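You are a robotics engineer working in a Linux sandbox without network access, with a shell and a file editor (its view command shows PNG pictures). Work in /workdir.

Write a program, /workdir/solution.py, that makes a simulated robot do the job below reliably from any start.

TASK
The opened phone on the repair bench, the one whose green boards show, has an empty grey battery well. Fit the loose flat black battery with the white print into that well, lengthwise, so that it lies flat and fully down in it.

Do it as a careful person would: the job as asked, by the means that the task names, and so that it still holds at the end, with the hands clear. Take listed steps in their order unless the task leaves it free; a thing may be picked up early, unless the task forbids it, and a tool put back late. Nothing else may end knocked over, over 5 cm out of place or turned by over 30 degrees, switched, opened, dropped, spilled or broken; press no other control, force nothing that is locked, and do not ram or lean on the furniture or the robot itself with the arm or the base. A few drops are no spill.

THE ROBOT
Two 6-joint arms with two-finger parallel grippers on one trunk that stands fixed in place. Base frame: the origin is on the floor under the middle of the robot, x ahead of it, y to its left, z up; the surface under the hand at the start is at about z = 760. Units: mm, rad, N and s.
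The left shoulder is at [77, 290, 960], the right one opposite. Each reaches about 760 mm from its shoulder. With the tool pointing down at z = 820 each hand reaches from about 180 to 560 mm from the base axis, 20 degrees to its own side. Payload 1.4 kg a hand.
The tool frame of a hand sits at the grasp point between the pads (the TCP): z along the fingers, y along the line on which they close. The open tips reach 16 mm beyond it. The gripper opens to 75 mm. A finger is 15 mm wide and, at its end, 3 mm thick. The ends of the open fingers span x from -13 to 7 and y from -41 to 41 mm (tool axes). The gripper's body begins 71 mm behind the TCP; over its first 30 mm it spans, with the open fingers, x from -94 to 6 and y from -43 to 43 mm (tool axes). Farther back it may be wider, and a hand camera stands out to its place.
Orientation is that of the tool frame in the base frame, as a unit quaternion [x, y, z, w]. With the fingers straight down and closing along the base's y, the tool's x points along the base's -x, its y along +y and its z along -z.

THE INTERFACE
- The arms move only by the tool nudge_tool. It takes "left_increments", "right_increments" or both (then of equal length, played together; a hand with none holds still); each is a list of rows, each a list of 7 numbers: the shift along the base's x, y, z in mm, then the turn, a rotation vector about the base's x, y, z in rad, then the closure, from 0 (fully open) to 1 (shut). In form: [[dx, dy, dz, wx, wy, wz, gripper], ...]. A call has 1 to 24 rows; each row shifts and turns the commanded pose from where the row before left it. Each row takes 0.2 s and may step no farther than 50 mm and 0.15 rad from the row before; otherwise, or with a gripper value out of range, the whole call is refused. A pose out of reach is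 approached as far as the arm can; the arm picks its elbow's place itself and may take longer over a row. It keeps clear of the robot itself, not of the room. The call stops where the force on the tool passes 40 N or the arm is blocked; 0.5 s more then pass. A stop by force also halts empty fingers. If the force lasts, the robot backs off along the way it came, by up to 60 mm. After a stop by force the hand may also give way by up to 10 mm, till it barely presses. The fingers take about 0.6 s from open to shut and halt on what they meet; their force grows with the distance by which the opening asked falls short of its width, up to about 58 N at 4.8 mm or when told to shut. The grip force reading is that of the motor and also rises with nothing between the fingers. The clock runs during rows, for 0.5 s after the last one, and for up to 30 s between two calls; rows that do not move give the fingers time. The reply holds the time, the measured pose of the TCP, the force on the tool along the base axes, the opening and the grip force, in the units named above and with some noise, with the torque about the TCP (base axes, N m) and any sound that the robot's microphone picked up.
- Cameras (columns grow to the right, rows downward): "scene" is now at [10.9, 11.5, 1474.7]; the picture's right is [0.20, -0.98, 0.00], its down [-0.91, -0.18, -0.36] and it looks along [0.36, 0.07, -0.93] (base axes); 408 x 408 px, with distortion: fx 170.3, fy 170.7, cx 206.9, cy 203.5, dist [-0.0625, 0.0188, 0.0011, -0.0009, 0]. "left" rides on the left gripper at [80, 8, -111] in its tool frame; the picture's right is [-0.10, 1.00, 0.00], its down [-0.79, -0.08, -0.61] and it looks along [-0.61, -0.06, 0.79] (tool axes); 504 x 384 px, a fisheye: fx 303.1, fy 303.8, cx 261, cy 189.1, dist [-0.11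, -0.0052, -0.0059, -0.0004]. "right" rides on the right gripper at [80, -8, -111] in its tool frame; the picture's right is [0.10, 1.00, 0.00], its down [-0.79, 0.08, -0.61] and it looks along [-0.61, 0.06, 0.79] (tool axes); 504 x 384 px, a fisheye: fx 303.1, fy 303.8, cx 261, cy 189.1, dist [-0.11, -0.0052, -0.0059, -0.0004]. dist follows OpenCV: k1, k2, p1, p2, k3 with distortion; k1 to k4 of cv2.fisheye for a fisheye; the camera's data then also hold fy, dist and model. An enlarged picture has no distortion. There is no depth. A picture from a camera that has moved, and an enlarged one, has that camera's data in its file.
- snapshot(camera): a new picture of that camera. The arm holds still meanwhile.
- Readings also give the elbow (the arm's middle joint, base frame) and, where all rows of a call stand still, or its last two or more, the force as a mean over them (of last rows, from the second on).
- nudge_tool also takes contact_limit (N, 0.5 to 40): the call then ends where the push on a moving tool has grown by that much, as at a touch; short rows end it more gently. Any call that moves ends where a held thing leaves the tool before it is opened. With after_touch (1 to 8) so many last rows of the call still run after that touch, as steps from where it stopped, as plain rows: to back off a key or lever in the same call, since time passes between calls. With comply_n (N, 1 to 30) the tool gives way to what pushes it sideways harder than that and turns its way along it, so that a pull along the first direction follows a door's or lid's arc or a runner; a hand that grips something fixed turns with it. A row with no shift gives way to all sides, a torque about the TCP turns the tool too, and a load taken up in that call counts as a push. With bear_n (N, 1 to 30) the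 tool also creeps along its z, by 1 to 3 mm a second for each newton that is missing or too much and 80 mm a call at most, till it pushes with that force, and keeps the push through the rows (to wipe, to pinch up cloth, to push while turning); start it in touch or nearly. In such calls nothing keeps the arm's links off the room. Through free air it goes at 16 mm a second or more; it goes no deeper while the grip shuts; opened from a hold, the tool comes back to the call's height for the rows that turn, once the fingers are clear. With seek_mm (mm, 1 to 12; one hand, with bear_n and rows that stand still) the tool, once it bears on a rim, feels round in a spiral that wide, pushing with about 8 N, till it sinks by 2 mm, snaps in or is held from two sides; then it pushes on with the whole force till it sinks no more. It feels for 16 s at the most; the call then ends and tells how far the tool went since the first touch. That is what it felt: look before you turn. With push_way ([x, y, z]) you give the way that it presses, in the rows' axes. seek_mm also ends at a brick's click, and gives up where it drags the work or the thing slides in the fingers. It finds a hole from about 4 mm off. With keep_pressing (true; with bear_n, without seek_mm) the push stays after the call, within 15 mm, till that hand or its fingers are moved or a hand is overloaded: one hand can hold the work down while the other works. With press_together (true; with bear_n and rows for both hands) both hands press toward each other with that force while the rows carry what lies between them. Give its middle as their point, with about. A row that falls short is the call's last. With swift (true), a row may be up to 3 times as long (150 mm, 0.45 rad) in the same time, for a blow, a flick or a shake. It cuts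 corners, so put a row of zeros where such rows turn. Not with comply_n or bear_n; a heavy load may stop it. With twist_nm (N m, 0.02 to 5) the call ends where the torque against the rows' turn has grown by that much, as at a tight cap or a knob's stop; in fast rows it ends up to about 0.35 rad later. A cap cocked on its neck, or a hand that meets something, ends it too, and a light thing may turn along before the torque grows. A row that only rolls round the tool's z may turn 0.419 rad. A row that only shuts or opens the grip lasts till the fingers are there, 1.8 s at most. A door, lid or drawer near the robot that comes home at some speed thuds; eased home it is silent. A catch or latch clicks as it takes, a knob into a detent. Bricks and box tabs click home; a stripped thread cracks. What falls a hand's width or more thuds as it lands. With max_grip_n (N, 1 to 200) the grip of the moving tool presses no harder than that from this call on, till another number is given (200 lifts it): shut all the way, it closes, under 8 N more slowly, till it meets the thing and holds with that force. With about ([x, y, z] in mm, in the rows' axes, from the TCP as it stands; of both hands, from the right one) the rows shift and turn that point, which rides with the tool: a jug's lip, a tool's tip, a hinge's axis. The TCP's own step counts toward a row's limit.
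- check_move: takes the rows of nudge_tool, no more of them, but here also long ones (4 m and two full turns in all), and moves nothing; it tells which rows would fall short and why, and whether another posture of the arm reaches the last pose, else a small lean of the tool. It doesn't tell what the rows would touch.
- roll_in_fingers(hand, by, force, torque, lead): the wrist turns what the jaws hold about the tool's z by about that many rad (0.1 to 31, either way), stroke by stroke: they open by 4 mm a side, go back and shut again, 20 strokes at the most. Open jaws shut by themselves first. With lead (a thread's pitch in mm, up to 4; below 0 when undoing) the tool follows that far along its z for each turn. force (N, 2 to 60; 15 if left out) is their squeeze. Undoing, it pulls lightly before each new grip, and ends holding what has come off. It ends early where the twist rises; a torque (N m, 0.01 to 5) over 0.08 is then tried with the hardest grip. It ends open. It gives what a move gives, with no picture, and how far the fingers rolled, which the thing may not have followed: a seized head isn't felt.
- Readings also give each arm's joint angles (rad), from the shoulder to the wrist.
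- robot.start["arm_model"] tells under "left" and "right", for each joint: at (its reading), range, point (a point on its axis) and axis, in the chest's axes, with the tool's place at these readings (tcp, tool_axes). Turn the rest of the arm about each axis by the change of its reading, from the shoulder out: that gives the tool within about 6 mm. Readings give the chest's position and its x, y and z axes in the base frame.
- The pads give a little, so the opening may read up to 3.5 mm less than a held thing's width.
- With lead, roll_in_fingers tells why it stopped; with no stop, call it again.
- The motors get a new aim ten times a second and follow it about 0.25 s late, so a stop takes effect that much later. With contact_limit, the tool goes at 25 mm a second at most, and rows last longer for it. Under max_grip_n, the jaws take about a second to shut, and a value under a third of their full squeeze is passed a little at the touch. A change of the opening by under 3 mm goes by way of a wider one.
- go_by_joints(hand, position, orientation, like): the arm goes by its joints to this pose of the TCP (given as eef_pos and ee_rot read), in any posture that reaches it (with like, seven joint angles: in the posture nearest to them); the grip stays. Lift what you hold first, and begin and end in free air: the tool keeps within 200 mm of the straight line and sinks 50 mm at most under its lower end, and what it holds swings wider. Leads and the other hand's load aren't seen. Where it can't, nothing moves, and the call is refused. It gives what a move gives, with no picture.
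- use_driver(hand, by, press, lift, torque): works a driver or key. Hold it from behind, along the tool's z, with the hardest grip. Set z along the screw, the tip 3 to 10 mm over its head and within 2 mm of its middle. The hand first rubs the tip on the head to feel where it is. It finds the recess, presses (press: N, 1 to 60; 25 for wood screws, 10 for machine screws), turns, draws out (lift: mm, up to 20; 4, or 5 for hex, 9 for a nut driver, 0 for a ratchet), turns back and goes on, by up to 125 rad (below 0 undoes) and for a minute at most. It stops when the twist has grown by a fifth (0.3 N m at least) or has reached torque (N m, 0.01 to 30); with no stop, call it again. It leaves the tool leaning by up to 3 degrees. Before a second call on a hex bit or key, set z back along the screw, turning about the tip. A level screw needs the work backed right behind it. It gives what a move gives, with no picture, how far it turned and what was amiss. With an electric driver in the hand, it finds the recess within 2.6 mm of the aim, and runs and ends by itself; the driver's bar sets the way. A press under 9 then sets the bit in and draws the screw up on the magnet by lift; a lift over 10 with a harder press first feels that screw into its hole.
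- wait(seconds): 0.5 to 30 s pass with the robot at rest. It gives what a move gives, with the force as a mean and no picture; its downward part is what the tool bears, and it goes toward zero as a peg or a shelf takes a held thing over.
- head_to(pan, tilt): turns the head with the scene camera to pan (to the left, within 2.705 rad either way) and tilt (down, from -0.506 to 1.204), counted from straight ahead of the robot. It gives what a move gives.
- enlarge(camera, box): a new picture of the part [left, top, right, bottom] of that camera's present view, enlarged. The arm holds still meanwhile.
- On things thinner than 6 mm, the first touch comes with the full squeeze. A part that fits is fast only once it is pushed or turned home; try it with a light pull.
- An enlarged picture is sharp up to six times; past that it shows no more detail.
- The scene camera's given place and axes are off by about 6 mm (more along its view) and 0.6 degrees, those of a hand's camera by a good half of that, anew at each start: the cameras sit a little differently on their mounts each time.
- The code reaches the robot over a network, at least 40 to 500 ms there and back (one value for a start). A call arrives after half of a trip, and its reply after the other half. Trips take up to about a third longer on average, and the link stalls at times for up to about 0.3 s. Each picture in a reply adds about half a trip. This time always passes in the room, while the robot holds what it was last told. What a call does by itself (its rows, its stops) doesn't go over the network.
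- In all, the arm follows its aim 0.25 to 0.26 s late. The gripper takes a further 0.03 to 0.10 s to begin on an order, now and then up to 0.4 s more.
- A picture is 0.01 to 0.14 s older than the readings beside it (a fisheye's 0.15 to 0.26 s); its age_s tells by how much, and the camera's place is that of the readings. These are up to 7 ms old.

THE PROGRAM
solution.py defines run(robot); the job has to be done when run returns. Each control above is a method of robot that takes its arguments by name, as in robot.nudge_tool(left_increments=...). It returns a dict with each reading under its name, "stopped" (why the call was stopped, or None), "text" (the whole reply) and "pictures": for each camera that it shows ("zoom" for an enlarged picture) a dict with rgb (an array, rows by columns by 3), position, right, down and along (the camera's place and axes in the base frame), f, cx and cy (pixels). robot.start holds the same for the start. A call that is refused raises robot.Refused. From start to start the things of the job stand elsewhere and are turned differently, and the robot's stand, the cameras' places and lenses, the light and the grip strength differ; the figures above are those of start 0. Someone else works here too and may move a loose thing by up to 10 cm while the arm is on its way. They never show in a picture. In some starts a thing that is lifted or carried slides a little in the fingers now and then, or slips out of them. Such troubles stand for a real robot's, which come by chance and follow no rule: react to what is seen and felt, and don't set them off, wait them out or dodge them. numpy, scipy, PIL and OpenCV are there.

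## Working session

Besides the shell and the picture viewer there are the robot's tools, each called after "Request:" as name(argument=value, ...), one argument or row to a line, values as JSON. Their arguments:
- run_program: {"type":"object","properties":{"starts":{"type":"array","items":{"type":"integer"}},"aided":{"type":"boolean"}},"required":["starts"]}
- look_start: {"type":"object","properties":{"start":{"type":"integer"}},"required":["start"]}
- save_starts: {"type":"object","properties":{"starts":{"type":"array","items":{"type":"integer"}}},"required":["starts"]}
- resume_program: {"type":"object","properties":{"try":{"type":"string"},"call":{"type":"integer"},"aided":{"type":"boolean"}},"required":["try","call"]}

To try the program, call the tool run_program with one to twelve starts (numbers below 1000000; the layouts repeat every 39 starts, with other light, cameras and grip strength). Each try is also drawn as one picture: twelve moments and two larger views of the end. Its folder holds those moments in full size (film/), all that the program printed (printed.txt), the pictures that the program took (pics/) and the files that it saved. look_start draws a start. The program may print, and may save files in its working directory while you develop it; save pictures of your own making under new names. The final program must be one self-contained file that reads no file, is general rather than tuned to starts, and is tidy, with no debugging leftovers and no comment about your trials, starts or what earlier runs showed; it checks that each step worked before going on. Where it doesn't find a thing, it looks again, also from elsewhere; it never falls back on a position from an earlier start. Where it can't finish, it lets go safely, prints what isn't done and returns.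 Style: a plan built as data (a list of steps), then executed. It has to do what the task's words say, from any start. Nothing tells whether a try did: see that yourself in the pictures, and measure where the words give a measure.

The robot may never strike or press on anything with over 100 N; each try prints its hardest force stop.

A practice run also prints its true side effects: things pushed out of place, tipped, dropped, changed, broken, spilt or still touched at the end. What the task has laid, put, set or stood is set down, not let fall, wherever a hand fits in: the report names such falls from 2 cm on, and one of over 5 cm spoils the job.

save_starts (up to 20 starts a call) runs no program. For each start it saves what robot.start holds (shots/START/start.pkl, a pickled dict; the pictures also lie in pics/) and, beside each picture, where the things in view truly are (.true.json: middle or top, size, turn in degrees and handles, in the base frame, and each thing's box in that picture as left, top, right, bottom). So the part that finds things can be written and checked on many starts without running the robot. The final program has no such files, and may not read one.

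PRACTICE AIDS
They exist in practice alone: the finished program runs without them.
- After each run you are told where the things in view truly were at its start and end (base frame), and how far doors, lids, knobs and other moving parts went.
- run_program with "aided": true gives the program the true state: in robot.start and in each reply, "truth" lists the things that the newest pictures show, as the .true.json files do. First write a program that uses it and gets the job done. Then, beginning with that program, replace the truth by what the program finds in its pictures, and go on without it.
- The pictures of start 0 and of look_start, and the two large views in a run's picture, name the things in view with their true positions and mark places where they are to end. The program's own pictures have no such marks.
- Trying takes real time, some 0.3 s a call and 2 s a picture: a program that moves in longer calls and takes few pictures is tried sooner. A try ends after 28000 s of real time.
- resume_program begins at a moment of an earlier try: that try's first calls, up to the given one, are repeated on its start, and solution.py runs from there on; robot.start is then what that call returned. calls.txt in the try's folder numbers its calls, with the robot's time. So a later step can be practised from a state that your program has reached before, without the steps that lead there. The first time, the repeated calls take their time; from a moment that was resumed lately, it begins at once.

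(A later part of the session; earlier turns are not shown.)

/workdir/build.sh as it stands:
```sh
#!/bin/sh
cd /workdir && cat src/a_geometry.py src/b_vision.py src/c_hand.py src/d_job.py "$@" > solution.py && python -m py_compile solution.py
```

Request:
run_program(
  starts=[52,91,169,18,28,2],
  aided=true,
)

```text
start 52: the program ran to its end; ended at 220 s after 146 calls; force stops 0; side effects: none; picture: runs/032_start52/film.png
truly, at the start (base frame, mm): fitted battery middle [608.0, -100.0, 762.0], turned -47.0 degrees; phone battery well top [444.0, 65.0, 762.0], turned 135.0 degrees; opened phone middle [453.0, 57.0, 763.0], turned 135.0 degrees; flux tin lid middle [414.0, 315.0, 776.0], turned 135.0 degrees; flux tin middle [414.0, 315.0, 768.0], turned 135.0 degrees; steel parts dish middle [552.0, 163.0, 768.0], turned 135.0 degrees; nylon spudger middle [500.0, 316.0, 762.0], turned 137.0 degrees; inner cover middle [665.0, -255.0, 761.0], turned 135.0 degrees; straight tweezers leg middle [608.0, 208.0, 764.0], turned to -0.0 degrees (shut 0.0, open 2.0); glass dish middle [318.0, 445.0, 775.0], turned 135.0 degrees; straight tweezers middle [600.0, 216.0, 761.0], turned 133.0 degrees; opening pick middle [520.0, 363.0, 763.0], turned -175.0 degrees; SIM card tray middle [580.0, 296.0, 764.0], turned 136.0 degrees; speaker module middle [465.0, 415.0, 765.0], turned 125.0 degrees; SIM card tray middle [603.0, 307.0, 764.0], turned 138.0 degrees; opening pick middle [566.0, 367.0, 763.0], turned 135.0 degrees
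truly, at the end (base frame, mm): fitted battery middle [446.0, 65.0, 764.0], turned -45.0 degrees; phone battery well top [444.0, 65.0, 762.0], turned 135.0 degrees; glass dish middle [318.0, 445.0, 775.0], turned 135.0 degrees; battery tester middle [230.0, 513.0, 767.0], turned 135.0 degrees; flux tin lid middle [414.0, 315.0, 776.0], turned 135.0 degrees; flux tin middle [414.0, 315.0, 768.0], turned 135.0 degrees; suction cup middle [421.0, 487.0, 781.0], turned 165.0 degrees; speaker module middle [465.0, 415.0, 765.0], turned 125.0 degrees; camera module middle [492.0, 431.0, 765.0], turned 155.0 degrees; nylon spudger middle [500.0, 316.0, 762.0], turned 137.0 degrees; opening pick middle [520.0, 363.0, 763.0], turned -175.0 degrees; blue flux brush middle [484.0, 594.0, 766.0], turned 140.0 degrees; opening pick middle [566.0, 367.0, 763.0], turned 135.0 degrees; green bottle cap middle [564.0, 423.0, 766.0], turned 135.0 degrees; white cleaning brush middle [518.0, 571.0, 770.0], turned -117.0 degrees; soldering iron rest middle [240.0, 686.0, 784.0], turned 135.0 degrees
truly, parts that move: straight tweezers leg turns from 0 (shut) to 2 (open) degrees: -0 at the start, -0 to -0 on the way, -0 at the end; battery test button slides from 0 (shut) to 2 (open) mm: -0 at the start, -0 to -0 on the way, -0 at the end
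220s Done: the battery lies flat in the well.

start 91: the program ran to its end; ended at 236 s after 180 calls; force stops 0; side effects: none; picture: runs/032_start91/film.png
truly, at the start (base frame, mm): fitted battery middle [608.0, -100.0, 762.0], turned -47.0 degrees; phone battery well top [444.0, 65.0, 762.0], turned 135.0 degrees; opened phone middle [453.0, 57.0, 763.0], turned 135.0 degrees; flux tin lid middle [414.0, 315.0, 776.0], turned 135.0 degrees; flux tin middle [414.0, 315.0, 768.0], turned 135.0 degrees; steel parts dish middle [552.0, 163.0, 768.0], turned 135.0 degrees; inner cover middle [665.0, -255.0, 761.0], turned 135.0 degrees; nylon spudger middle [500.0, 316.0, 762.0], turned 137.0 degrees; yellow screen cloth middle [653.0, 70.0, 761.0]; glass dish middle [318.0, 445.0, 775.0], turned 135.0 degrees
truly, at the end (base frame, mm): fitted battery middle [446.0, 66.0, 764.0], turned -45.0 degrees; phone battery well top [444.0, 65.0, 762.0], turned 135.0 degrees; glass dish middle [318.0, 445.0, 775.0], turned 135.0 degrees; battery tester middle [230.0, 513.0, 767.0], turned 135.0 degrees; flux tin lid middle [414.0, 315.0, 776.0], turned 135.0 degrees; flux tin middle [414.0, 315.0, 768.0], turned 135.0 degrees; suction cup middle [421.0, 487.0, 781.0], turned 165.0 degrees; speaker module middle [465.0, 415.0, 765.0], turned 125.0 degrees; camera module middle [492.0, 431.0, 765.0], turned 155.0 degrees; nylon spudger middle [500.0, 316.0, 762.0], turned 137.0 degrees; opening pick middle [520.0, 363.0, 763.0], turned -175.0 degrees; dark parts pot middle [439.0, 612.0, 778.0], turned 135.0 degrees; blue flux brush middle [484.0, 594.0, 766.0], turned 140.0 degrees; opening pick middle [566.0, 367.0, 763.0], turned 135.0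 degrees; green bottle cap middle [564.0, 423.0, 766.0], turned 135.0 degrees; white cleaning brush middle [518.0, 571.0, 770.0], turned -117.0 degrees
truly, parts that move: battery test button slides from 0 (shut) to 2 (open) mm: -0 at the start, -0 to -0 on the way, -0 at the end; straight tweezers leg turns from 0 (shut) to 2 (open) degrees: -0 at the start, -0 to -0 on the way, -0 at the end
161s Could not pick up the battery with the other hand: the battery has moved.
236s Done: the battery lies flat in the well.

start 169: the program ran to its end; ended at 237 s after 164 calls; force stops 0; side effects: none; picture: runs/032_start169/film.png
truly, at the start (base frame, mm): fitted battery middle [608.0, -100.0, 762.0], turned -47.0 degrees; phone battery well top [444.0, 65.0, 762.0], turned 135.0 degrees; opened phone middle [453.0, 57.0, 763.0], turned 135.0 degrees; flux tin lid middle [414.0, 315.0, 776.0], turned 135.0 degrees; flux tin middle [414.0, 315.0, 768.0], turned 135.0 degrees; steel parts dish middle [552.0, 163.0, 768.0], turned 135.0 degrees; nylon spudger middle [500.0, 316.0, 762.0], turned 137.0 degrees; straight tweezers leg middle [608.0, 208.0, 764.0], turned to -0.0 degrees (shut 0.0, open 2.0); straight tweezers middle [600.0, 216.0, 761.0], turned 133.0 degrees; opening pick middle [520.0, 363.0, 763.0], turned -175.0 degrees; SIM card tray middle [580.0, 296.0, 764.0], turned 136.0 degrees; glass dish middle [318.0, 445.0, 775.0], turned 135.0 degrees; speaker module middle [465.0, 415.0, 765.0], turned 125.0 degrees; yellow screen cloth middle [653.0, 70.0, 761.0]; SIM card tray middle [603.0, 307.0, 764.0], turned 138.0 degrees; opening pick middle [566.0, 367.0, 763.0], turned 135.0 degrees
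truly, at the end (base frame, mm): fitted battery middle [445.0, 65.0, 764.0], turned -44.0 degrees; phone battery well top [446.0, 67.0, 762.0], turned 135.0 degrees; glass dish middle [318.0, 445.0, 775.0], turned 135.0 degrees; battery tester middle [230.0, 513.0, 767.0], turned 135.0 degrees; flux tin lid middle [414.0, 315.0, 776.0], turned 135.0 degrees; flux tin middle [414.0, 315.0, 768.0], turned 135.0 degrees; suction cup middle [421.0, 487.0, 781.0], turned 165.0 degrees; speaker module middle [465.0, 415.0, 765.0], turned 125.0 degrees; camera module middle [492.0, 431.0, 765.0], turned 155.0 degrees; nylon spudger middle [500.0, 316.0, 762.0], turned 137.0 degrees; opening pick middle [520.0, 363.0, 763.0], turned -175.0 degrees; dark parts pot middle [439.0, 612.0, 778.0], turned 135.0 degrees; blue flux brush middle [484.0, 594.0, 766.0], turned 140.0 degrees; opening pick middle [566.0, 367.0, 763.0], turned 135.0 degrees; green bottle cap middle [564.0, 423.0, 766.0], turned 135.0 degrees; white cleaning brush middle [518.0, 571.0, 770.0], turned -117.0 degrees
truly, parts that move: straight tweezers leg turns from 0 (shut) to 2 (open) degrees: -0 at the start, -0 to -0 on the way, -0 at the end
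157s Could not carry the battery over the well: stopped in row 8 (left hand): the held thing left the tool.
237s Done: the battery lies flat in the well.

start 18: the program ran to its end; ended at 152 s after 107 calls; force stops 0; side effects: none; picture: runs/032_start18/film.png
truly, at the start (base frame, mm): fitted battery middle [566.0, -97.0, 762.0], turned -36.0 degrees; phone battery well top [338.0, 101.0, 762.0], turned 135.0 degrees; opened phone middle [346.0, 92.0, 763.0], turned 135.0 degrees; steel parts dish middle [445.0, 198.0, 768.0], turned 135.0 degrees; flux tin lid middle [308.0, 350.0, 776.0], turned 135.0 degrees; flux tin middle [308.0, 350.0, 768.0], turned 135.0 degrees; straight tweezers leg middle [501.0, 243.0, 764.0], turned to -0.0 degrees (shut 0.0, open 2.0); straight tweezers middle [494.0, 252.0, 761.0], turned 133.0 degrees; nylon spudger middle [394.0, 351.0, 762.0], turned 137.0 degrees; yellow screen cloth middle [547.0, 105.0, 761.0]; SIM card tray middle [474.0, 331.0, 764.0], turned 136.0 degrees; opening pick middle [414.0, 399.0, 763.0], turned -175.0 degrees; SIM card tray middle [496.0, 342.0, 764.0], turned 138.0 degrees; inner cover middle [559.0, -219.0, 761.0], turned 135.0 degrees; opening pick middle [460.0, 402.0, 763.0], turned 135.0 degrees; speaker module middle [359.0, 450.0, 765.0], turned 125.0 degrees
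truly, at the end (base frame, mm): fitted battery middle [337.0, 101.0, 764.0], turned 134.0 degrees; phone battery well top [337.0, 101.0, 762.0], turned 135.0 degrees; flux tin lid middle [308.0, 350.0, 776.0], turned 135.0 degrees; flux tin middle [308.0, 350.0, 768.0], turned 135.0 degrees; glass dish middle [212.0, 481.0, 775.0], turned 135.0 degrees; speaker module middle [359.0, 450.0, 765.0], turned 125.0 degrees; nylon spudger middle [394.0, 351.0, 762.0], turned 137.0 degrees; suction cup middle [315.0, 523.0, 781.0], turned 165.0 degrees; camera module middle [386.0, 466.0, 765.0], turned 155.0 degrees; opening pick middle [414.0, 399.0, 763.0], turned -175.0 degrees; opening pick middle [460.0, 402.0, 763.0], turned 135.0 degrees; green bottle cap middle [458.0, 458.0, 766.0], turned 135.0 degrees; battery tester middle [124.0, 548.0, 767.0], turned 135.0 degrees; SIM card tray middle [474.0, 331.0, 764.0], turned 136.0 degrees; peg jaw middle [492.0, 436.0, 767.0], turned to -0.0 degrees (shut 0.0, open 24.0); white opening pick middle [470.0, 494.0, 763.0], turned 147.0 degrees
truly, parts that move: straight tweezers leg turns from 0 (shut) to 2 (open) degrees: -0 at the start, -0 to -0 on the way, -0 at the end; peg jaw turns from 0 (shut) to 24 (open) degrees: -0 at the start, -0 to -0 on the way, -0 at the end
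152s Done: the battery lies flat in the well.

start 28: the program ran to its end; ended at 118 s after 80 calls; force stops 0; side effects: none; picture: runs/032_start28/film.png
truly, at the start (base frame, mm): fitted battery middle [556.0, -169.0, 762.0], turned -110.0 degrees; phone battery well top [409.0, 30.0, 762.0], turned 135.0 degrees; opened phone middle [417.0, 21.0, 763.0], turned 135.0 degrees; flux tin lid middle [378.0, 279.0, 776.0], turned 135.0 degrees; flux tin middle [378.0, 279.0, 768.0], turned 135.0 degrees; steel parts dish middle [516.0, 127.0, 768.0], turned 135.0 degrees; nylon spudger middle [465.0, 281.0, 762.0], turned 137.0 degrees; straight tweezers leg middle [572.0, 173.0, 764.0], turned to -0.0 degrees (shut 0.0, open 2.0); straight tweezers middle [564.0, 181.0, 761.0], turned 133.0 degrees; glass dish middle [283.0, 410.0, 775.0], turned 135.0 degrees; opening pick middle [484.0, 328.0, 763.0], turned -175.0 degrees; SIM card tray middle [544.0, 260.0, 764.0], turned 136.0 degrees; inner cover middle [629.0, -290.0, 761.0], turned 135.0 degrees; speaker module middle [429.0, 380.0, 765.0], turned 125.0 degrees; yellow screen cloth middle [618.0, 34.0, 761.0]; SIM card tray middle [567.0, 271.0, 764.0], turned 138.0 degrees
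truly, at the end (base frame, mm): fitted battery middle [409.0, 29.0, 764.0], turned 135.0 degrees; phone battery well top [409.0, 29.0, 762.0], turned 135.0 degrees; glass dish middle [283.0, 410.0, 775.0], turned 135.0 degrees; battery tester middle [194.0, 477.0, 767.0], turned 135.0 degrees; suction cup middle [385.0, 452.0, 781.0], turned 165.0 degrees; flux tin lid middle [378.0, 279.0, 776.0], turned 135.0 degrees; battery test button middle [197.0, 523.0, 775.0], slid to -0.0 (shut 0.0, open 2.0); flux tin middle [378.0, 279.0, 768.0], turned 135.0 degrees; speaker module middle [429.0, 380.0, 765.0], turned 125.0 degrees; camera module middle [457.0, 395.0, 765.0], turned 155.0 degrees; nylon spudger middle [465.0, 281.0, 762.0], turned 137.0 degrees; opening pick middle [484.0, 328.0, 763.0], turned -175.0 degrees; dark parts pot middle [404.0, 576.0, 778.0], turned 135.0 degrees; solder reel middle [71.0, 537.0, 772.0], turned 135.0 degrees; blue flux brush middle [449.0, 558.0, 766.0], turned 140.0 degrees; white cleaning brush middle [483.0, 536.0, 770.0], turned -117.0 degrees
truly, parts that move: straight tweezers leg turns from 0 (shut) to 2 (open) degrees: -0 at the start, -0 to -0 on the way, -0 at the end; battery test button slides from 0 (shut) to 2 (open) mm: -0 at the start, -0 to -0 on the way, -0 at the end
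118s Done: the battery lies flat in the well.

start 2: the program ran to its end; ended at 153 s after 102 calls; force stops 0; side effects: none; picture: runs/032_start2/film.png
truly, at the start (base frame, mm): fitted battery middle [537.0, -100.0, 762.0], turned 138.0 degrees; phone battery well top [373.0, 65.0, 762.0], turned 135.0 degrees; opened phone middle [382.0, 57.0, 763.0], turned 135.0 degrees; steel parts dish middle [481.0, 163.0, 768.0], turned 135.0 degrees; flux tin lid middle [343.0, 315.0, 776.0], turned 135.0 degrees; flux tin middle [343.0, 315.0, 768.0], turned 135.0 degrees; straight tweezers leg middle [537.0, 208.0, 764.0], turned to -0.0 degrees (shut 0.0, open 2.0); straight tweezers middle [529.0, 216.0, 761.0], turned 133.0 degrees; nylon spudger middle [429.0, 316.0, 762.0], turned 137.0 degrees; yellow screen cloth middle [582.0, 70.0, 761.0]; SIM card tray middle [509.0, 296.0, 764.0], turned 136.0 degrees; opening pick middle [449.0, 363.0, 763.0], turned -175.0 degrees; SIM card tray middle [532.0, 307.0, 764.0], turned 138.0 degrees; opening pick middle [495.0, 367.0, 763.0], turned 135.0 degrees; SIM card tray middle [551.0, 321.0, 764.0], turned 124.0 degrees; speaker module middle [394.0, 415.0, 765.0], turned 125.0 degrees
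truly, at the end (base frame, mm): fitted battery middle [373.0, 66.0, 764.0], turned -45.0 degrees; phone battery well top [373.0, 65.0, 762.0], turned 135.0 degrees; glass dish middle [247.0, 445.0, 775.0], turned 135.0 degrees; flux tin lid middle [343.0, 315.0, 776.0], turned 135.0 degrees; flux tin middle [343.0, 315.0, 768.0], turned 135.0 degrees; suction cup middle [350.0, 487.0, 781.0], turned 165.0 degrees; speaker module middle [394.0, 415.0, 765.0], turned 125.0 degrees; battery tester middle [159.0, 513.0, 767.0], turned 135.0 degrees; camera module middle [421.0, 431.0, 765.0], turned 155.0 degrees; nylon spudger middle [429.0, 316.0, 762.0], turned 137.0 degrees; opening pick middle [449.0, 363.0, 763.0], turned -175.0 degrees; green bottle cap middle [493.0, 423.0, 766.0], turned 135.0 degrees; opening pick middle [495.0, 367.0, 763.0], turned 135.0 degrees; dark parts pot middle [368.0, 612.0, 778.0], turned 135.0 degrees; white cleaning brush middle [447.0, 571.0, 770.0], turned -117.0 degrees; blue flux brush middle [414.0, 594.0, 766.0], turned 140.0 degrees
truly, parts that move: straight tweezers leg turns from 0 (shut) to 2 (open) degrees: -0 at the start, -0 to -0 on the way, -0 at the end; battery test button slides from 0 (shut) to 2 (open) mm: -0 at the start, -0 to -0 on the way, -0 at the end
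51s Could not pick up the battery: stopped in row 5 (right hand): the held thing left the tool.
153s Done: the battery lies flat in the well.
```

```bash
cd /workdir; ./build.sh; awk 'length>120' solution.py; python -m pyflakes solution.py 2>&1 | head; grep -n "open(\|truth\|log(" solution.py; wc -l solution.py; md5sum solution.py
```

```text
python3.13: No module named pyflakes
1251 solution.py
cb3fb67ea63bdcebf20afb6235d26580  solution.py
```

Request:
run_program(
  starts=[390,391,392,393,394,395,396,397,398,399,400,401],
)

```text
start 390: the program ran to its end; ended at 94 s after 67 calls; force stops 0; side effects: none; picture: runs/033_start390/film.png
truly, at the start (base frame, mm): fitted battery middle [402.0, -56.0, 762.0], turned -167.0 degrees; phone battery well top [338.0, 101.0, 762.0], turned 135.0 degrees; opened phone middle [346.0, 92.0, 763.0], turned 135.0 degrees; steel parts dish middle [445.0, 198.0, 768.0], turned 135.0 degrees; straight tweezers leg middle [501.0, 243.0, 764.0], turned to -0.0 degrees (shut 0.0, open 2.0); straight tweezers middle [494.0, 252.0, 761.0], turned 133.0 degrees; flux tin lid middle [308.0, 350.0, 776.0], turned 135.0 degrees; flux tin middle [308.0, 350.0, 768.0], turned 135.0 degrees; nylon spudger middle [394.0, 351.0, 762.0], turned 137.0 degrees; SIM card tray middle [474.0, 331.0, 764.0], turned 136.0 degrees; yellow screen cloth middle [547.0, 105.0, 761.0]; SIM card tray middle [496.0, 342.0, 764.0], turned 138.0 degrees; opening pick middle [414.0, 399.0, 763.0], turned -175.0 degrees; SIM card tray middle [516.0, 357.0, 764.0], turned 124.0 degrees; opening pick middle [460.0, 402.0, 763.0], turned 135.0 degrees; inner cover middle [559.0, -219.0, 761.0], turned 135.0 degrees
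truly, at the end (base frame, mm): fitted battery middle [338.0, 100.0, 764.0], turned 135.0 degrees; phone battery well top [338.0, 100.0, 762.0], turned 135.0 degrees; flux tin lid middle [308.0, 350.0, 776.0], turned 135.0 degrees; flux tin middle [308.0, 350.0, 768.0], turned 135.0 degrees; glass dish middle [212.0, 481.0, 775.0], turned 135.0 degrees; speaker module middle [359.0, 450.0, 765.0], turned 125.0 degrees; nylon spudger middle [394.0, 351.0, 762.0], turned 137.0 degrees; suction cup middle [315.0, 523.0, 781.0], turned 165.0 degrees; camera module middle [386.0, 466.0, 765.0], turned 155.0 degrees; opening pick middle [414.0, 399.0, 763.0], turned -175.0 degrees; opening pick middle [460.0, 402.0, 763.0], turned 135.0 degrees; green bottle cap middle [457.0, 458.0, 766.0], turned 135.0 degrees; SIM card tray middle [474.0, 331.0, 764.0], turned 136.0 degrees; battery tester middle [124.0, 548.0, 767.0], turned 135.0 degrees; peg jaw middle [492.0, 436.0, 767.0], turned to -0.0 degrees (shut 0.0, open 24.0); white opening pick middle [470.0, 494.0, 763.0], turned 147.0 degrees
truly, parts that move: straight tweezers leg turns from 0 (shut) to 2 (open) degrees: -0 at the start, -0 to -0 on the way, -0 at the end; peg jaw turns from 0 (shut) to 24 (open) degrees: -0 at the start, -0 to -0 on the way, -0 at the end
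Done: the battery lies flat in the well.

start 391: the program ran to its end; ended at 297 s after 212 calls; force stops 0; side effects: none; picture: runs/033_start391/film.png
truly, at the start (base frame, mm): fitted battery middle [510.0, -70.0, 762.0], turned -27.0 degrees; phone battery well top [373.0, 136.0, 762.0], turned 135.0 degrees; opened phone middle [382.0, 127.0, 763.0], turned 135.0 degrees; steel parts dish middle [481.0, 233.0, 768.0], turned 135.0 degrees; flux tin lid middle [343.0, 385.0, 776.0], turned 135.0 degrees; flux tin middle [343.0, 385.0, 768.0], turned 135.0 degrees; straight tweezers leg middle [537.0, 279.0, 764.0], turned to -0.0 degrees (shut 0.0, open 2.0); straight tweezers middle [529.0, 287.0, 761.0], turned 133.0 degrees; nylon spudger middle [429.0, 387.0, 762.0], turned 137.0 degrees; yellow screen cloth middle [582.0, 140.0, 761.0]; SIM card tray middle [509.0, 366.0, 764.0], turned 136.0 degrees; SIM card tray middle [532.0, 378.0, 764.0], turned 138.0 degrees; opening pick middle [449.0, 434.0, 763.0], turned -175.0 degrees; SIM card tray middle [551.0, 392.0, 764.0], turned 124.0 degrees; opening pick middle [495.0, 438.0, 763.0], turned 135.0 degrees; speaker module middle [394.0, 486.0, 765.0], turned 125.0 degrees
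truly, at the end (base frame, mm): fitted battery middle [374.0, 135.0, 764.0], turned -45.0 degrees; phone battery well top [373.0, 136.0, 762.0], turned 135.0 degrees; flux tin lid middle [343.0, 385.0, 776.0], turned 135.0 degrees; flux tin middle [343.0, 385.0, 768.0], turned 135.0 degrees; glass dish middle [247.0, 516.0, 775.0], turned 135.0 degrees; nylon spudger middle [429.0, 387.0, 762.0], turned 137.0 degrees; speaker module middle [394.0, 486.0, 765.0], turned 125.0 degrees; suction cup middle [350.0, 558.0, 781.0], turned 165.0 degrees; opening pick middle [449.0, 434.0, 763.0], turned -175.0 degrees; camera module middle [421.0, 501.0, 765.0], turned 155.0 degrees; battery tester middle [159.0, 583.0, 767.0], turned 135.0 degrees; opening pick middle [495.0, 438.0, 763.0], turned 135.0 degrees; SIM card tray middle [509.0, 366.0, 764.0], turned 136.0 degrees; green bottle cap middle [493.0, 494.0, 766.0], turned 135.0 degrees; steel parts dish middle [481.0, 233.0, 768.0], turned 135.0 degrees; SIM card tray middle [532.0, 378.0, 764.0], turned 138.0 degrees
truly, parts that move: straight tweezers leg turns from 0 (shut) to 2 (open) degrees: -0 at the start, -0 to -0 on the way, -0 at the end; peg jaw turns from 0 (shut) to 24 (open) degrees: -0 at the start, -0 to -0 on the way, -0 at the end
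Could not pick up the battery: the battery does not show where it was.
Could not carry the battery over the well: the phone is not where it was.
Could not carry the battery over the well: the phone is not where it was.
Done: the battery lies flat in the well.

start 392: the program ran to its end; ended at 313 s after 205 calls; force stops 0; side effects: none; picture: runs/033_start392/film.png
truly, at the start (base frame, mm): fitted battery middle [537.0, -100.0, 762.0], turned 138.0 degrees; phone battery well top [373.0, 65.0, 762.0], turned 135.0 degrees; flux tin lid middle [343.0, 315.0, 776.0], turned 135.0 degrees; steel parts dish middle [481.0, 163.0, 768.0], turned 135.0 degrees; opened phone middle [382.0, 57.0, 763.0], turned 135.0 degrees; flux tin middle [343.0, 315.0, 768.0], turned 135.0 degrees; nylon spudger middle [429.0, 316.0, 762.0], turned 137.0 degrees; straight tweezers leg middle [537.0, 208.0, 764.0], turned to -0.0 degrees (shut 0.0, open 2.0); straight tweezers middle [529.0, 216.0, 761.0], turned 133.0 degrees; SIM card tray middle [509.0, 296.0, 764.0], turned 136.0 degrees; opening pick middle [449.0, 363.0, 763.0], turned -175.0 degrees; SIM card tray middle [532.0, 307.0, 764.0], turned 138.0 degrees; opening pick middle [495.0, 367.0, 763.0], turned 135.0 degrees; speaker module middle [394.0, 415.0, 765.0], turned 125.0 degrees; SIM card tray middle [551.0, 321.0, 764.0], turned 124.0 degrees; yellow screen cloth middle [582.0, 70.0, 761.0]
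truly, at the end (base frame, mm): fitted battery middle [374.0, 65.0, 764.0], turned 135.0 degrees; phone battery well top [373.0, 65.0, 762.0], turned 135.0 degrees; glass dish middle [247.0, 445.0, 775.0], turned 135.0 degrees; flux tin lid middle [343.0, 315.0, 776.0], turned 135.0 degrees; flux tin middle [343.0, 315.0, 768.0], turned 135.0 degrees; suction cup middle [350.0, 487.0, 781.0], turned 165.0 degrees; speaker module middle [394.0, 415.0, 765.0], turned 125.0 degrees; battery tester middle [159.0, 513.0, 767.0], turned 135.0 degrees; camera module middle [421.0, 431.0, 765.0], turned 155.0 degrees; nylon spudger middle [429.0, 316.0, 762.0], turned 137.0 degrees; opening pick middle [449.0, 363.0, 763.0], turned -175.0 degrees; green bottle cap middle [493.0, 423.0, 766.0], turned 135.0 degrees; opening pick middle [495.0, 367.0, 763.0], turned 135.0 degrees; dark parts pot middle [368.0, 612.0, 778.0], turned 135.0 degrees; blue flux brush middle [414.0, 594.0, 766.0], turned 140.0 degrees; white opening pick middle [505.0, 459.0, 763.0], turned 147.0 degrees
truly, parts that move: straight tweezers leg turns from 0 (shut) to 2 (open) degrees: -0 at the start, -0 to -0 on the way, -0 at the end; battery test button slides from 0 (shut) to 2 (open) mm: -0 at the start, -0 to -0 on the way, -0 at the end
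Could not pick up the battery: the battery is not where it was.
Could not pick up the battery: the fingertips do not show against the bench.
Could not pick up the battery: the fingertips do not show against the bench.
Could not pick up the battery: the fingertips do not show against the bench.
Could not pick up the battery: the fingertips do not show against the bench.
Done: the battery lies flat in the well.

start 393: the program ran to its end; ended at 98 s after 70 calls; force stops 0; side effects: none; picture: runs/033_start393/film.png
truly, at the start (base frame, mm): fitted battery middle [437.0, -150.0, 762.0], turned 156.0 degrees; phone battery well top [373.0, 65.0, 762.0], turned 135.0 degrees; opened phone middle [382.0, 57.0, 763.0], turned 135.0 degrees; steel parts dish middle [481.0, 163.0, 768.0], turned 135.0 degrees; flux tin lid middle [343.0, 315.0, 776.0], turned 135.0 degrees; flux tin middle [343.0, 315.0, 768.0], turned 135.0 degrees; nylon spudger middle [429.0, 316.0, 762.0], turned 137.0 degrees; straight tweezers leg middle [537.0, 208.0, 764.0], turned to -0.0 degrees (shut 0.0, open 2.0); straight tweezers middle [529.0, 216.0, 761.0], turned 133.0 degrees; yellow screen cloth middle [582.0, 70.0, 761.0]; SIM card tray middle [509.0, 296.0, 764.0], turned 136.0 degrees; opening pick middle [449.0, 363.0, 763.0], turned -175.0 degrees; SIM card tray middle [532.0, 307.0, 764.0], turned 138.0 degrees; speaker module middle [394.0, 415.0, 765.0], turned 125.0 degrees; opening pick middle [495.0, 367.0, 763.0], turned 135.0 degrees; glass dish middle [247.0, 445.0, 775.0], turned 135.0 degrees
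truly, at the end (base frame, mm): fitted battery middle [374.0, 65.0, 764.0], turned 135.0 degrees; phone battery well top [373.0, 65.0, 762.0], turned 135.0 degrees; glass dish middle [247.0, 445.0, 775.0], turned 135.0 degrees; flux tin lid middle [343.0, 315.0, 776.0], turned 135.0 degrees; flux tin middle [343.0, 315.0, 768.0], turned 135.0 degrees; suction cup middle [350.0, 487.0, 781.0], turned 165.0 degrees; speaker module middle [394.0, 415.0, 765.0], turned 125.0 degrees; battery tester middle [159.0, 513.0, 767.0], turned 135.0 degrees; camera module middle [421.0, 431.0, 765.0], turned 155.0 degrees; nylon spudger middle [429.0, 316.0, 762.0], turned 137.0 degrees; opening pick middle [449.0, 363.0, 763.0], turned -175.0 degrees; battery test button middle [161.0, 559.0, 775.0], slid to -0.0 (shut 0.0, open 2.0); opening pick middle [495.0, 367.0, 763.0], turned 135.0 degrees; green bottle cap middle [493.0, 423.0, 766.0], turned 135.0 degrees; dark parts pot middle [368.0, 612.0, 778.0], turned 135.0 degrees; white cleaning brush middle [447.0, 571.0, 770.0], turned -117.0 degrees
truly, parts that move: straight tweezers leg turns from 0 (shut) to 2 (open) degrees: -0 at the start, -0 to -0 on the way, -0 at the end; battery test button slides from 0 (shut) to 2 (open) mm: -0 at the start, -0 to -0 on the way, -0 at the end
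Done: the battery lies flat in the well.

start 394: the program ran to its end; ended at 141 s after 103 calls; force stops 0; side effects: none; picture: runs/033_start394/film.png
truly, at the start (base frame, mm): fitted battery middle [474.0, -37.0, 762.0], turned 44.0 degrees; phone battery well top [409.0, 101.0, 762.0], turned 135.0 degrees; opened phone middle [417.0, 92.0, 763.0], turned 135.0 degrees; flux tin lid middle [378.0, 350.0, 776.0], turned 135.0 degrees; steel parts dish middle [516.0, 198.0, 768.0], turned 135.0 degrees; flux tin middle [378.0, 350.0, 768.0], turned 135.0 degrees; nylon spudger middle [465.0, 351.0, 762.0], turned 137.0 degrees; straight tweezers leg middle [572.0, 243.0, 764.0], turned to -0.0 degrees (shut 0.0, open 2.0); straight tweezers middle [564.0, 252.0, 761.0], turned 133.0 degrees; SIM card tray middle [544.0, 331.0, 764.0], turned 136.0 degrees; opening pick middle [484.0, 399.0, 763.0], turned -175.0 degrees; yellow screen cloth middle [618.0, 105.0, 761.0]; SIM card tray middle [567.0, 342.0, 764.0], turned 138.0 degrees; speaker module middle [429.0, 450.0, 765.0], turned 125.0 degrees; glass dish middle [283.0, 481.0, 775.0], turned 135.0 degrees; opening pick middle [531.0, 402.0, 763.0], turned 135.0 degrees
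truly, at the end (base frame, mm): fitted battery middle [410.0, 100.0, 764.0], turned -45.0 degrees; phone battery well top [409.0, 100.0, 762.0], turned 135.0 degrees; glass dish middle [283.0, 481.0, 775.0], turned 135.0 degrees; flux tin lid middle [378.0, 350.0, 776.0], turned 135.0 degrees; flux tin middle [378.0, 350.0, 768.0], turned 135.0 degrees; battery tester middle [194.0, 548.0, 767.0], turned 135.0 degrees; speaker module middle [429.0, 450.0, 765.0], turned 125.0 degrees; suction cup middle [385.0, 523.0, 781.0], turned 165.0 degrees; nylon spudger middle [465.0, 351.0, 762.0], turned 137.0 degrees; camera module middle [457.0, 466.0, 765.0], turned 155.0 degrees; opening pick middle [484.0, 399.0, 763.0], turned -175.0 degrees; opening pick middle [531.0, 402.0, 763.0], turned 135.0 degrees; green bottle cap middle [528.0, 458.0, 766.0], turned 135.0 degrees; SIM card tray middle [544.0, 331.0, 764.0], turned 136.0 degrees; white cleaning brush middle [483.0, 607.0, 770.0], turned -117.0 degrees; white opening pick middle [540.0, 494.0, 763.0], turned 147.0 degrees
truly, parts that move: straight tweezers leg turns from 0 (shut) to 2 (open) degrees: -0 at the start, -0 to -0 on the way, -0 at the end; battery test button slides from 0 (shut) to 2 (open) mm: -0 at the start, -0 to -0 on the way, -0 at the end
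Done: the battery lies flat in the well.

start 395: the program ran to its end; ended at 110 s after 81 calls; force stops 0; side effects: none; picture: runs/033_start395/film.png
truly, at the start (base frame, mm): fitted battery middle [518.0, -13.0, 762.0], turned 9.0 degrees; phone battery well top [409.0, 101.0, 762.0], turned 135.0 degrees; opened phone middle [417.0, 92.0, 763.0], turned 135.0 degrees; flux tin lid middle [378.0, 350.0, 776.0], turned 135.0 degrees; flux tin middle [378.0, 350.0, 768.0], turned 135.0 degrees; steel parts dish middle [516.0, 198.0, 768.0], turned 135.0 degrees; nylon spudger middle [465.0, 351.0, 762.0], turned 137.0 degrees; straight tweezers leg middle [572.0, 243.0, 764.0], turned to -0.0 degrees (shut 0.0, open 2.0); straight tweezers middle [564.0, 252.0, 761.0], turned 133.0 degrees; SIM card tray middle [544.0, 331.0, 764.0], turned 136.0 degrees; opening pick middle [484.0, 399.0, 763.0], turned -175.0 degrees; glass dish middle [283.0, 481.0, 775.0], turned 135.0 degrees; speaker module middle [429.0, 450.0, 765.0], turned 125.0 degrees; inner cover middle [629.0, -219.0, 761.0], turned 135.0 degrees; yellow screen cloth middle [618.0, 105.0, 761.0]; SIM card tray middle [567.0, 342.0, 764.0], turned 138.0 degrees
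truly, at the end (base frame, mm): fitted battery middle [409.0, 99.0, 764.0], turned -45.0 degrees; phone battery well top [409.0, 100.0, 762.0], turned 135.0 degrees; glass dish middle [283.0, 481.0, 775.0], turned 135.0 degrees; flux tin lid middle [378.0, 350.0, 776.0], turned 135.0 degrees; flux tin middle [378.0, 350.0, 768.0], turned 135.0 degrees; battery tester middle [194.0, 548.0, 767.0], turned 135.0 degrees; suction cup middle [385.0, 523.0, 781.0], turned 165.0 degrees; speaker module middle [429.0, 450.0, 765.0], turned 125.0 degrees; nylon spudger middle [465.0, 351.0, 762.0], turned 137.0 degrees; camera module middle [457.0, 466.0, 765.0], turned 155.0 degrees; opening pick middle [484.0, 399.0, 763.0], turned -175.0 degrees; opening pick middle [531.0, 402.0, 763.0], turned 135.0 degrees; green bottle cap middle [528.0, 458.0, 766.0], turned 135.0 degrees; SIM card tray middle [544.0, 331.0, 764.0], turned 136.0 degrees; solder reel middle [71.0, 608.0, 772.0], turned 135.0 degrees; dark parts pot middle [404.0, 647.0, 778.0], turned 135.0 degrees
truly, parts that move: straight tweezers leg turns from 0 (shut) to 2 (open) degrees: -0 at the start, -0 to -0 on the way, -0 at the end; battery test button slides from 0 (shut) to 2 (open) mm: -0 at the start, -0 to -0 on the way, -0 at the end
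Could not pick up the battery: the battery has moved.
Done: the battery lies flat in the well.

start 396: the program ran to its end; ended at 87 s after 64 calls; force stops 0; side effects: none; picture: runs/033_start396/film.png
truly, at the start (base frame, mm): fitted battery middle [448.0, -113.0, 762.0], turned 87.0 degrees; phone battery well top [373.0, 65.0, 762.0], turned 135.0 degrees; opened phone middle [382.0, 57.0, 763.0], turned 135.0 degrees; steel parts dish middle [481.0, 163.0, 768.0], turned 135.0 degrees; flux tin lid middle [343.0, 315.0, 776.0], turned 135.0 degrees; flux tin middle [343.0, 315.0, 768.0], turned 135.0 degrees; nylon spudger middle [429.0, 316.0, 762.0], turned 137.0 degrees; straight tweezers leg middle [537.0, 208.0, 764.0], turned to -0.0 degrees (shut 0.0, open 2.0); straight tweezers middle [529.0, 216.0, 761.0], turned 133.0 degrees; SIM card tray middle [509.0, 296.0, 764.0], turned 136.0 degrees; yellow screen cloth middle [582.0, 70.0, 761.0]; opening pick middle [449.0, 363.0, 763.0], turned -175.0 degrees; SIM card tray middle [532.0, 307.0, 764.0], turned 138.0 degrees; opening pick middle [495.0, 367.0, 763.0], turned 135.0 degrees; speaker module middle [394.0, 415.0, 765.0], turned 125.0 degrees; SIM card tray middle [551.0, 321.0, 764.0], turned 124.0 degrees
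truly, at the end (base frame, mm): fitted battery middle [374.0, 64.0, 764.0], turned -45.0 degrees; phone battery well top [373.0, 65.0, 762.0], turned 135.0 degrees; glass dish middle [247.0, 445.0, 775.0], turned 135.0 degrees; flux tin lid middle [343.0, 315.0, 776.0], turned 135.0 degrees; flux tin middle [343.0, 315.0, 768.0], turned 135.0 degrees; suction cup middle [350.0, 487.0, 781.0], turned 165.0 degrees; speaker module middle [394.0, 415.0, 765.0], turned 125.0 degrees; battery tester middle [159.0, 513.0, 767.0], turned 135.0 degrees; camera module middle [421.0, 431.0, 765.0], turned 155.0 degrees; nylon spudger middle [429.0, 316.0, 762.0], turned 137.0 degrees; opening pick middle [449.0, 363.0, 763.0], turned -175.0 degrees; green bottle cap middle [493.0, 423.0, 766.0], turned 135.0 degrees; opening pick middle [495.0, 367.0, 763.0], turned 135.0 degrees; dark parts pot middle [368.0, 612.0, 778.0], turned 135.0 degrees; white cleaning brush middle [447.0, 571.0, 770.0], turned -117.0 degrees; blue flux brush middle [414.0, 594.0, 766.0], turned 140.0 degrees
truly, parts that move: straight tweezers leg turns from 0 (shut) to 2 (open) degrees: -0 at the start, -0 to -0 on the way, -0 at the end
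Done: the battery lies flat in the well.

start 397: the program ran to its end; ended at 113 s after 85 calls; force stops 0; side effects: none; picture: runs/033_start397/film.png
truly, at the start (base frame, mm): fitted battery middle [517.0, -77.0, 762.0], turned -96.0 degrees; phone battery well top [373.0, 136.0, 762.0], turned 135.0 degrees; opened phone middle [382.0, 127.0, 763.0], turned 135.0 degrees; steel parts dish middle [481.0, 233.0, 768.0], turned 135.0 degrees; flux tin lid middle [343.0, 385.0, 776.0], turned 135.0 degrees; flux tin middle [343.0, 385.0, 768.0], turned 135.0 degrees; nylon spudger middle [429.0, 387.0, 762.0], turned 137.0 degrees; straight tweezers leg middle [537.0, 279.0, 764.0], turned to -0.0 degrees (shut 0.0, open 2.0); straight tweezers middle [529.0, 287.0, 761.0], turned 133.0 degrees; yellow screen cloth middle [582.0, 140.0, 761.0]; SIM card tray middle [509.0, 366.0, 764.0], turned 136.0 degrees; opening pick middle [449.0, 434.0, 763.0], turned -175.0 degrees; SIM card tray middle [532.0, 378.0, 764.0], turned 138.0 degrees; speaker module middle [394.0, 486.0, 765.0], turned 125.0 degrees; opening pick middle [495.0, 438.0, 763.0], turned 135.0 degrees; SIM card tray middle [551.0, 392.0, 764.0], turned 124.0 degrees
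truly, at the end (base frame, mm): fitted battery middle [374.0, 136.0, 764.0], turned -45.0 degrees; phone battery well top [373.0, 136.0, 762.0], turned 135.0 degrees; flux tin lid middle [343.0, 385.0, 776.0], turned 135.0 degrees; flux tin middle [343.0, 385.0, 768.0], turned 135.0 degrees; glass dish middle [247.0, 516.0, 775.0], turned 135.0 degrees; nylon spudger middle [429.0, 387.0, 762.0], turned 137.0 degrees; speaker module middle [394.0, 486.0, 765.0], turned 125.0 degrees; suction cup middle [350.0, 558.0, 781.0], turned 165.0 degrees; opening pick middle [449.0, 434.0, 763.0], turned -175.0 degrees; camera module middle [421.0, 501.0, 765.0], turned 155.0 degrees; battery tester middle [159.0, 583.0, 767.0], turned 135.0 degrees; opening pick middle [495.0, 438.0, 763.0], turned 135.0 degrees; SIM card tray middle [509.0, 366.0, 764.0], turned 136.0 degrees; green bottle cap middle [493.0, 494.0, 766.0], turned 135.0 degrees; steel parts dish middle [481.0, 233.0, 768.0], turned 135.0 degrees; SIM card tray middle [532.0, 378.0, 764.0], turned 138.0 degrees
truly, parts that move: straight tweezers leg turns from 0 (shut) to 2 (open) degrees: -0 at the start, -0 to -0 on the way, -0 at the end
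Could not pick up the battery: the battery does not show where it was.
Done: the battery lies flat in the well.

start 398: the program ran to its end; ended at 226 s after 152 calls; force stops 0; side effects: none; picture: runs/033_start398/film.png
truly, at the start (base frame, mm): fitted battery middle [438.0, -180.0, 762.0], turned 45.0 degrees; phone battery well top [373.0, 65.0, 762.0], turned 135.0 degrees; opened phone middle [382.0, 57.0, 763.0], turned 135.0 degrees; steel parts dish middle [481.0, 163.0, 768.0], turned 135.0 degrees; flux tin lid middle [343.0, 315.0, 776.0], turned 135.0 degrees; inner cover middle [594.0, -255.0, 761.0], turned 135.0 degrees; flux tin middle [343.0, 315.0, 768.0], turned 135.0 degrees; straight tweezers leg middle [537.0, 208.0, 764.0], turned to -0.0 degrees (shut 0.0, open 2.0); nylon spudger middle [429.0, 316.0, 762.0], turned 137.0 degrees; straight tweezers middle [529.0, 216.0, 761.0], turned 133.0 degrees; yellow screen cloth middle [582.0, 70.0, 761.0]; SIM card tray middle [509.0, 296.0, 764.0], turned 136.0 degrees; opening pick middle [449.0, 363.0, 763.0], turned -175.0 degrees; cracked screen glass middle [672.0, -71.0, 769.0], turned -134.0 degrees; SIM card tray middle [532.0, 307.0, 764.0], turned 138.0 degrees; cracked phone middle [672.0, -71.0, 764.0], turned -134.0 degrees
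truly, at the end (base frame, mm): fitted battery middle [372.0, 65.0, 764.0], turned 134.0 degrees; phone battery well top [371.0, 66.0, 762.0], turned 134.0 degrees; glass dish middle [247.0, 445.0, 775.0], turned 135.0 degrees; flux tin lid middle [343.0, 315.0, 776.0], turned 135.0 degrees; flux tin middle [343.0, 315.0, 768.0], turned 135.0 degrees; suction cup middle [350.0, 487.0, 781.0], turned 165.0 degrees; speaker module middle [394.0, 415.0, 765.0], turned 125.0 degrees; battery tester middle [159.0, 513.0, 767.0], turned 135.0 degrees; camera module middle [421.0, 431.0, 765.0], turned 155.0 degrees; nylon spudger middle [429.0, 316.0, 762.0], turned 137.0 degrees; opening pick middle [449.0, 363.0, 763.0], turned -175.0 degrees; green bottle cap middle [493.0, 423.0, 766.0], turned 135.0 degrees; opening pick middle [495.0, 367.0, 763.0], turned 135.0 degrees; dark parts pot middle [368.0, 612.0, 778.0], turned 135.0 degrees; white cleaning brush middle [447.0, 571.0, 770.0], turned -117.0 degrees; blue flux brush middle [414.0, 594.0, 766.0], turned 140.0 degrees
truly, parts that move: straight tweezers leg turns from 0 (shut) to 2 (open) degrees: -0 at the start, -0 to -0 on the way, -0 at the end; battery test button slides from 0 (shut) to 2 (open) mm: -0 at the start, -0 to -0 on the way, -0 at the end; peg jaw turns from 0 (shut) to 24 (open) degrees: -0 at the start, -0 to -0 on the way, -0 at the end
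Could not carry the battery over the well: stopped in row 10 (right hand): the held thing left the tool.
Could not pick up the battery: stopped in row 5 (right hand): the held thing left the tool.
Could not carry the battery over the well: stopped in row 18 (right hand): the held thing left the tool.
Done: the battery lies flat in the well.

start 399: the program ran to its end; ended at 83 s after 70 calls; force stops 0; side effects: none; picture: runs/033_start399/film.png
truly, at the start (base frame, mm): fitted battery middle [417.0, -51.0, 762.0], turned -56.0 degrees; phone battery well top [338.0, 101.0, 762.0], turned 135.0 degrees; steel parts dish middle [445.0, 198.0, 768.0], turned 135.0 degrees; opened phone middle [346.0, 92.0, 763.0], turned 135.0 degrees; flux tin lid middle [308.0, 350.0, 776.0], turned 135.0 degrees; straight tweezers leg middle [501.0, 243.0, 764.0], turned to -0.0 degrees (shut 0.0, open 2.0); straight tweezers middle [494.0, 252.0, 761.0], turned 133.0 degrees; flux tin middle [308.0, 350.0, 768.0], turned 135.0 degrees; nylon spudger middle [394.0, 351.0, 762.0], turned 137.0 degrees; SIM card tray middle [474.0, 331.0, 764.0], turned 136.0 degrees; SIM card tray middle [496.0, 342.0, 764.0], turned 138.0 degrees; inner cover middle [559.0, -219.0, 761.0], turned 135.0 degrees; yellow screen cloth middle [547.0, 105.0, 761.0]; opening pick middle [414.0, 399.0, 763.0], turned -175.0 degrees; SIM card tray middle [516.0, 357.0, 764.0], turned 124.0 degrees; opening pick middle [460.0, 402.0, 763.0], turned 135.0 degrees
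truly, at the end (base frame, mm): fitted battery middle [339.0, 100.0, 764.0], turned -45.0 degrees; phone battery well top [338.0, 100.0, 762.0], turned 135.0 degrees; flux tin lid middle [308.0, 350.0, 776.0], turned 135.0 degrees; flux tin middle [308.0, 350.0, 768.0], turned 135.0 degrees; glass dish middle [212.0, 481.0, 775.0], turned 135.0 degrees; speaker module middle [359.0, 450.0, 765.0], turned 125.0 degrees; nylon spudger middle [394.0, 351.0, 762.0], turned 137.0 degrees; suction cup middle [315.0, 523.0, 781.0], turned 165.0 degrees; opening pick middle [414.0, 399.0, 763.0], turned -175.0 degrees; camera module middle [386.0, 466.0, 765.0], turned 155.0 degrees; opening pick middle [460.0, 402.0, 763.0], turned 135.0 degrees; green bottle cap middle [457.0, 458.0, 766.0], turned 135.0 degrees; SIM card tray middle [474.0, 331.0, 764.0], turned 136.0 degrees; battery tester middle [124.0, 548.0, 767.0], turned 135.0 degrees; peg jaw middle [492.0, 436.0, 767.0], turned to -0.0 degrees (shut 0.0, open 24.0); green clamp peg middle [492.0, 441.0, 767.0], turned 177.0 degrees
truly, parts that move: straight tweezers leg turns from 0 (shut) to 2 (open) degrees: -0 at the start, -0 to -0 on the way, -0 at the end; peg jaw turns from 0 (shut) to 24 (open) degrees: -0 at the start, -0 to -0 on the way, -0 at the end
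Done: the battery lies flat in the well.

start 400: the program ran to its end; ended at 78 s after 62 calls; force stops 0; side effects: none; picture: runs/033_start400/film.png
truly, at the start (base frame, mm): fitted battery middle [450.0, -166.0, 762.0], turned 56.0 degrees; phone battery well top [338.0, 101.0, 762.0], turned 135.0 degrees; opened phone middle [346.0, 92.0, 763.0], turned 135.0 degrees; steel parts dish middle [445.0, 198.0, 768.0], turned 135.0 degrees; flux tin lid middle [308.0, 350.0, 776.0], turned 135.0 degrees; flux tin middle [308.0, 350.0, 768.0], turned 135.0 degrees; straight tweezers leg middle [501.0, 243.0, 764.0], turned to -0.0 degrees (shut 0.0, open 2.0); straight tweezers middle [494.0, 252.0, 761.0], turned 133.0 degrees; nylon spudger middle [394.0, 351.0, 762.0], turned 137.0 degrees; yellow screen cloth middle [547.0, 105.0, 761.0]; SIM card tray middle [474.0, 331.0, 764.0], turned 136.0 degrees; SIM card tray middle [496.0, 342.0, 764.0], turned 138.0 degrees; opening pick middle [414.0, 399.0, 763.0], turned -175.0 degrees; SIM card tray middle [516.0, 357.0, 764.0], turned 124.0 degrees; opening pick middle [460.0, 402.0, 763.0], turned 135.0 degrees; inner cover middle [559.0, -219.0, 761.0], turned 135.0 degrees
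truly, at the end (base frame, mm): fitted battery middle [337.0, 101.0, 764.0], turned 135.0 degrees; phone battery well top [337.0, 101.0, 762.0], turned 135.0 degrees; flux tin lid middle [308.0, 350.0, 776.0], turned 135.0 degrees; flux tin middle [308.0, 350.0, 768.0], turned 135.0 degrees; glass dish middle [212.0, 481.0, 775.0], turned 135.0 degrees; speaker module middle [359.0, 450.0, 765.0], turned 125.0 degrees; nylon spudger middle [394.0, 351.0, 762.0], turned 137.0 degrees; suction cup middle [315.0, 523.0, 781.0], turned 165.0 degrees; camera module middle [386.0, 466.0, 765.0], turned 155.0 degrees; opening pick middle [414.0, 399.0, 763.0], turned -175.0 degrees; opening pick middle [460.0, 402.0, 763.0], turned 135.0 degrees; green bottle cap middle [457.0, 458.0, 766.0], turned 135.0 degrees; battery tester middle [124.0, 548.0, 767.0], turned 135.0 degrees; SIM card tray middle [474.0, 331.0, 764.0], turned 136.0 degrees; peg jaw middle [492.0, 436.0, 767.0], turned to -0.0 degrees (shut 0.0, open 24.0); green clamp peg middle [492.0, 441.0, 767.0], turned 177.0 degrees
truly, parts that move: straight tweezers leg turns from 0 (shut) to 2 (open) degrees: -0 at the start, -0 to -0 on the way, -0 at the end; peg jaw turns from 0 (shut) to 24 (open) degrees: -0 at the start, -0 to -0 on the way, -0 at the end
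Done: the battery lies flat in the well.

start 401: the program ran to its end; ended at 80 s after 63 calls; force stops 0; side effects: none; picture: runs/033_start401/film.png
truly, at the start (base frame, mm): fitted battery middle [484.0, -52.0, 762.0], turned 118.0 degrees; phone battery well top [409.0, 101.0, 762.0], turned 135.0 degrees; opened phone middle [417.0, 92.0, 763.0], turned 135.0 degrees; steel parts dish middle [516.0, 198.0, 768.0], turned 135.0 degrees; flux tin lid middle [378.0, 350.0, 776.0], turned 135.0 degrees; flux tin middle [378.0, 350.0, 768.0], turned 135.0 degrees; nylon spudger middle [465.0, 351.0, 762.0], turned 137.0 degrees; straight tweezers leg middle [572.0, 243.0, 764.0], turned to -0.0 degrees (shut 0.0, open 2.0); straight tweezers middle [564.0, 252.0, 761.0], turned 133.0 degrees; SIM card tray middle [544.0, 331.0, 764.0], turned 136.0 degrees; yellow screen cloth middle [618.0, 105.0, 761.0]; opening pick middle [484.0, 399.0, 763.0], turned -175.0 degrees; SIM card tray middle [567.0, 342.0, 764.0], turned 138.0 degrees; speaker module middle [429.0, 450.0, 765.0], turned 125.0 degrees; glass dish middle [283.0, 481.0, 775.0], turned 135.0 degrees; opening pick middle [531.0, 402.0, 763.0], turned 135.0 degrees
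truly, at the end (base frame, mm): fitted battery middle [409.0, 100.0, 764.0], turned 135.0 degrees; phone battery well top [409.0, 100.0, 762.0], turned 135.0 degrees; glass dish middle [283.0, 481.0, 775.0], turned 135.0 degrees; flux tin lid middle [378.0, 350.0, 776.0], turned 135.0 degrees; flux tin middle [378.0, 350.0, 768.0], turned 135.0 degrees; battery tester middle [194.0, 548.0, 767.0], turned 135.0 degrees; suction cup middle [385.0, 523.0, 781.0], turned 165.0 degrees; speaker module middle [429.0, 450.0, 765.0], turned 125.0 degrees; nylon spudger middle [465.0, 351.0, 762.0], turned 137.0 degrees; battery test button middle [197.0, 594.0, 775.0], slid to -0.0 (shut 0.0, open 2.0); camera module middle [457.0, 466.0, 765.0], turned 155.0 degrees; opening pick middle [484.0, 399.0, 763.0], turned -175.0 degrees; opening pick middle [531.0, 402.0, 763.0], turned 135.0 degrees; green bottle cap middle [528.0, 458.0, 766.0], turned 135.0 degrees; SIM card tray middle [544.0, 331.0, 764.0], turned 136.0 degrees; solder reel middle [71.0, 608.0, 772.0], turned 135.0 degrees
truly, parts that move: straight tweezers leg turns from 0 (shut) to 2 (open) degrees: -0 at the start, -0 to -0 on the way, -0 at the end; battery test button slides from 0 (shut) to 2 (open) mm: -0 at the start, -0 to -0 on the way, -0 at the end
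Done: the battery lies flat in the well.
```

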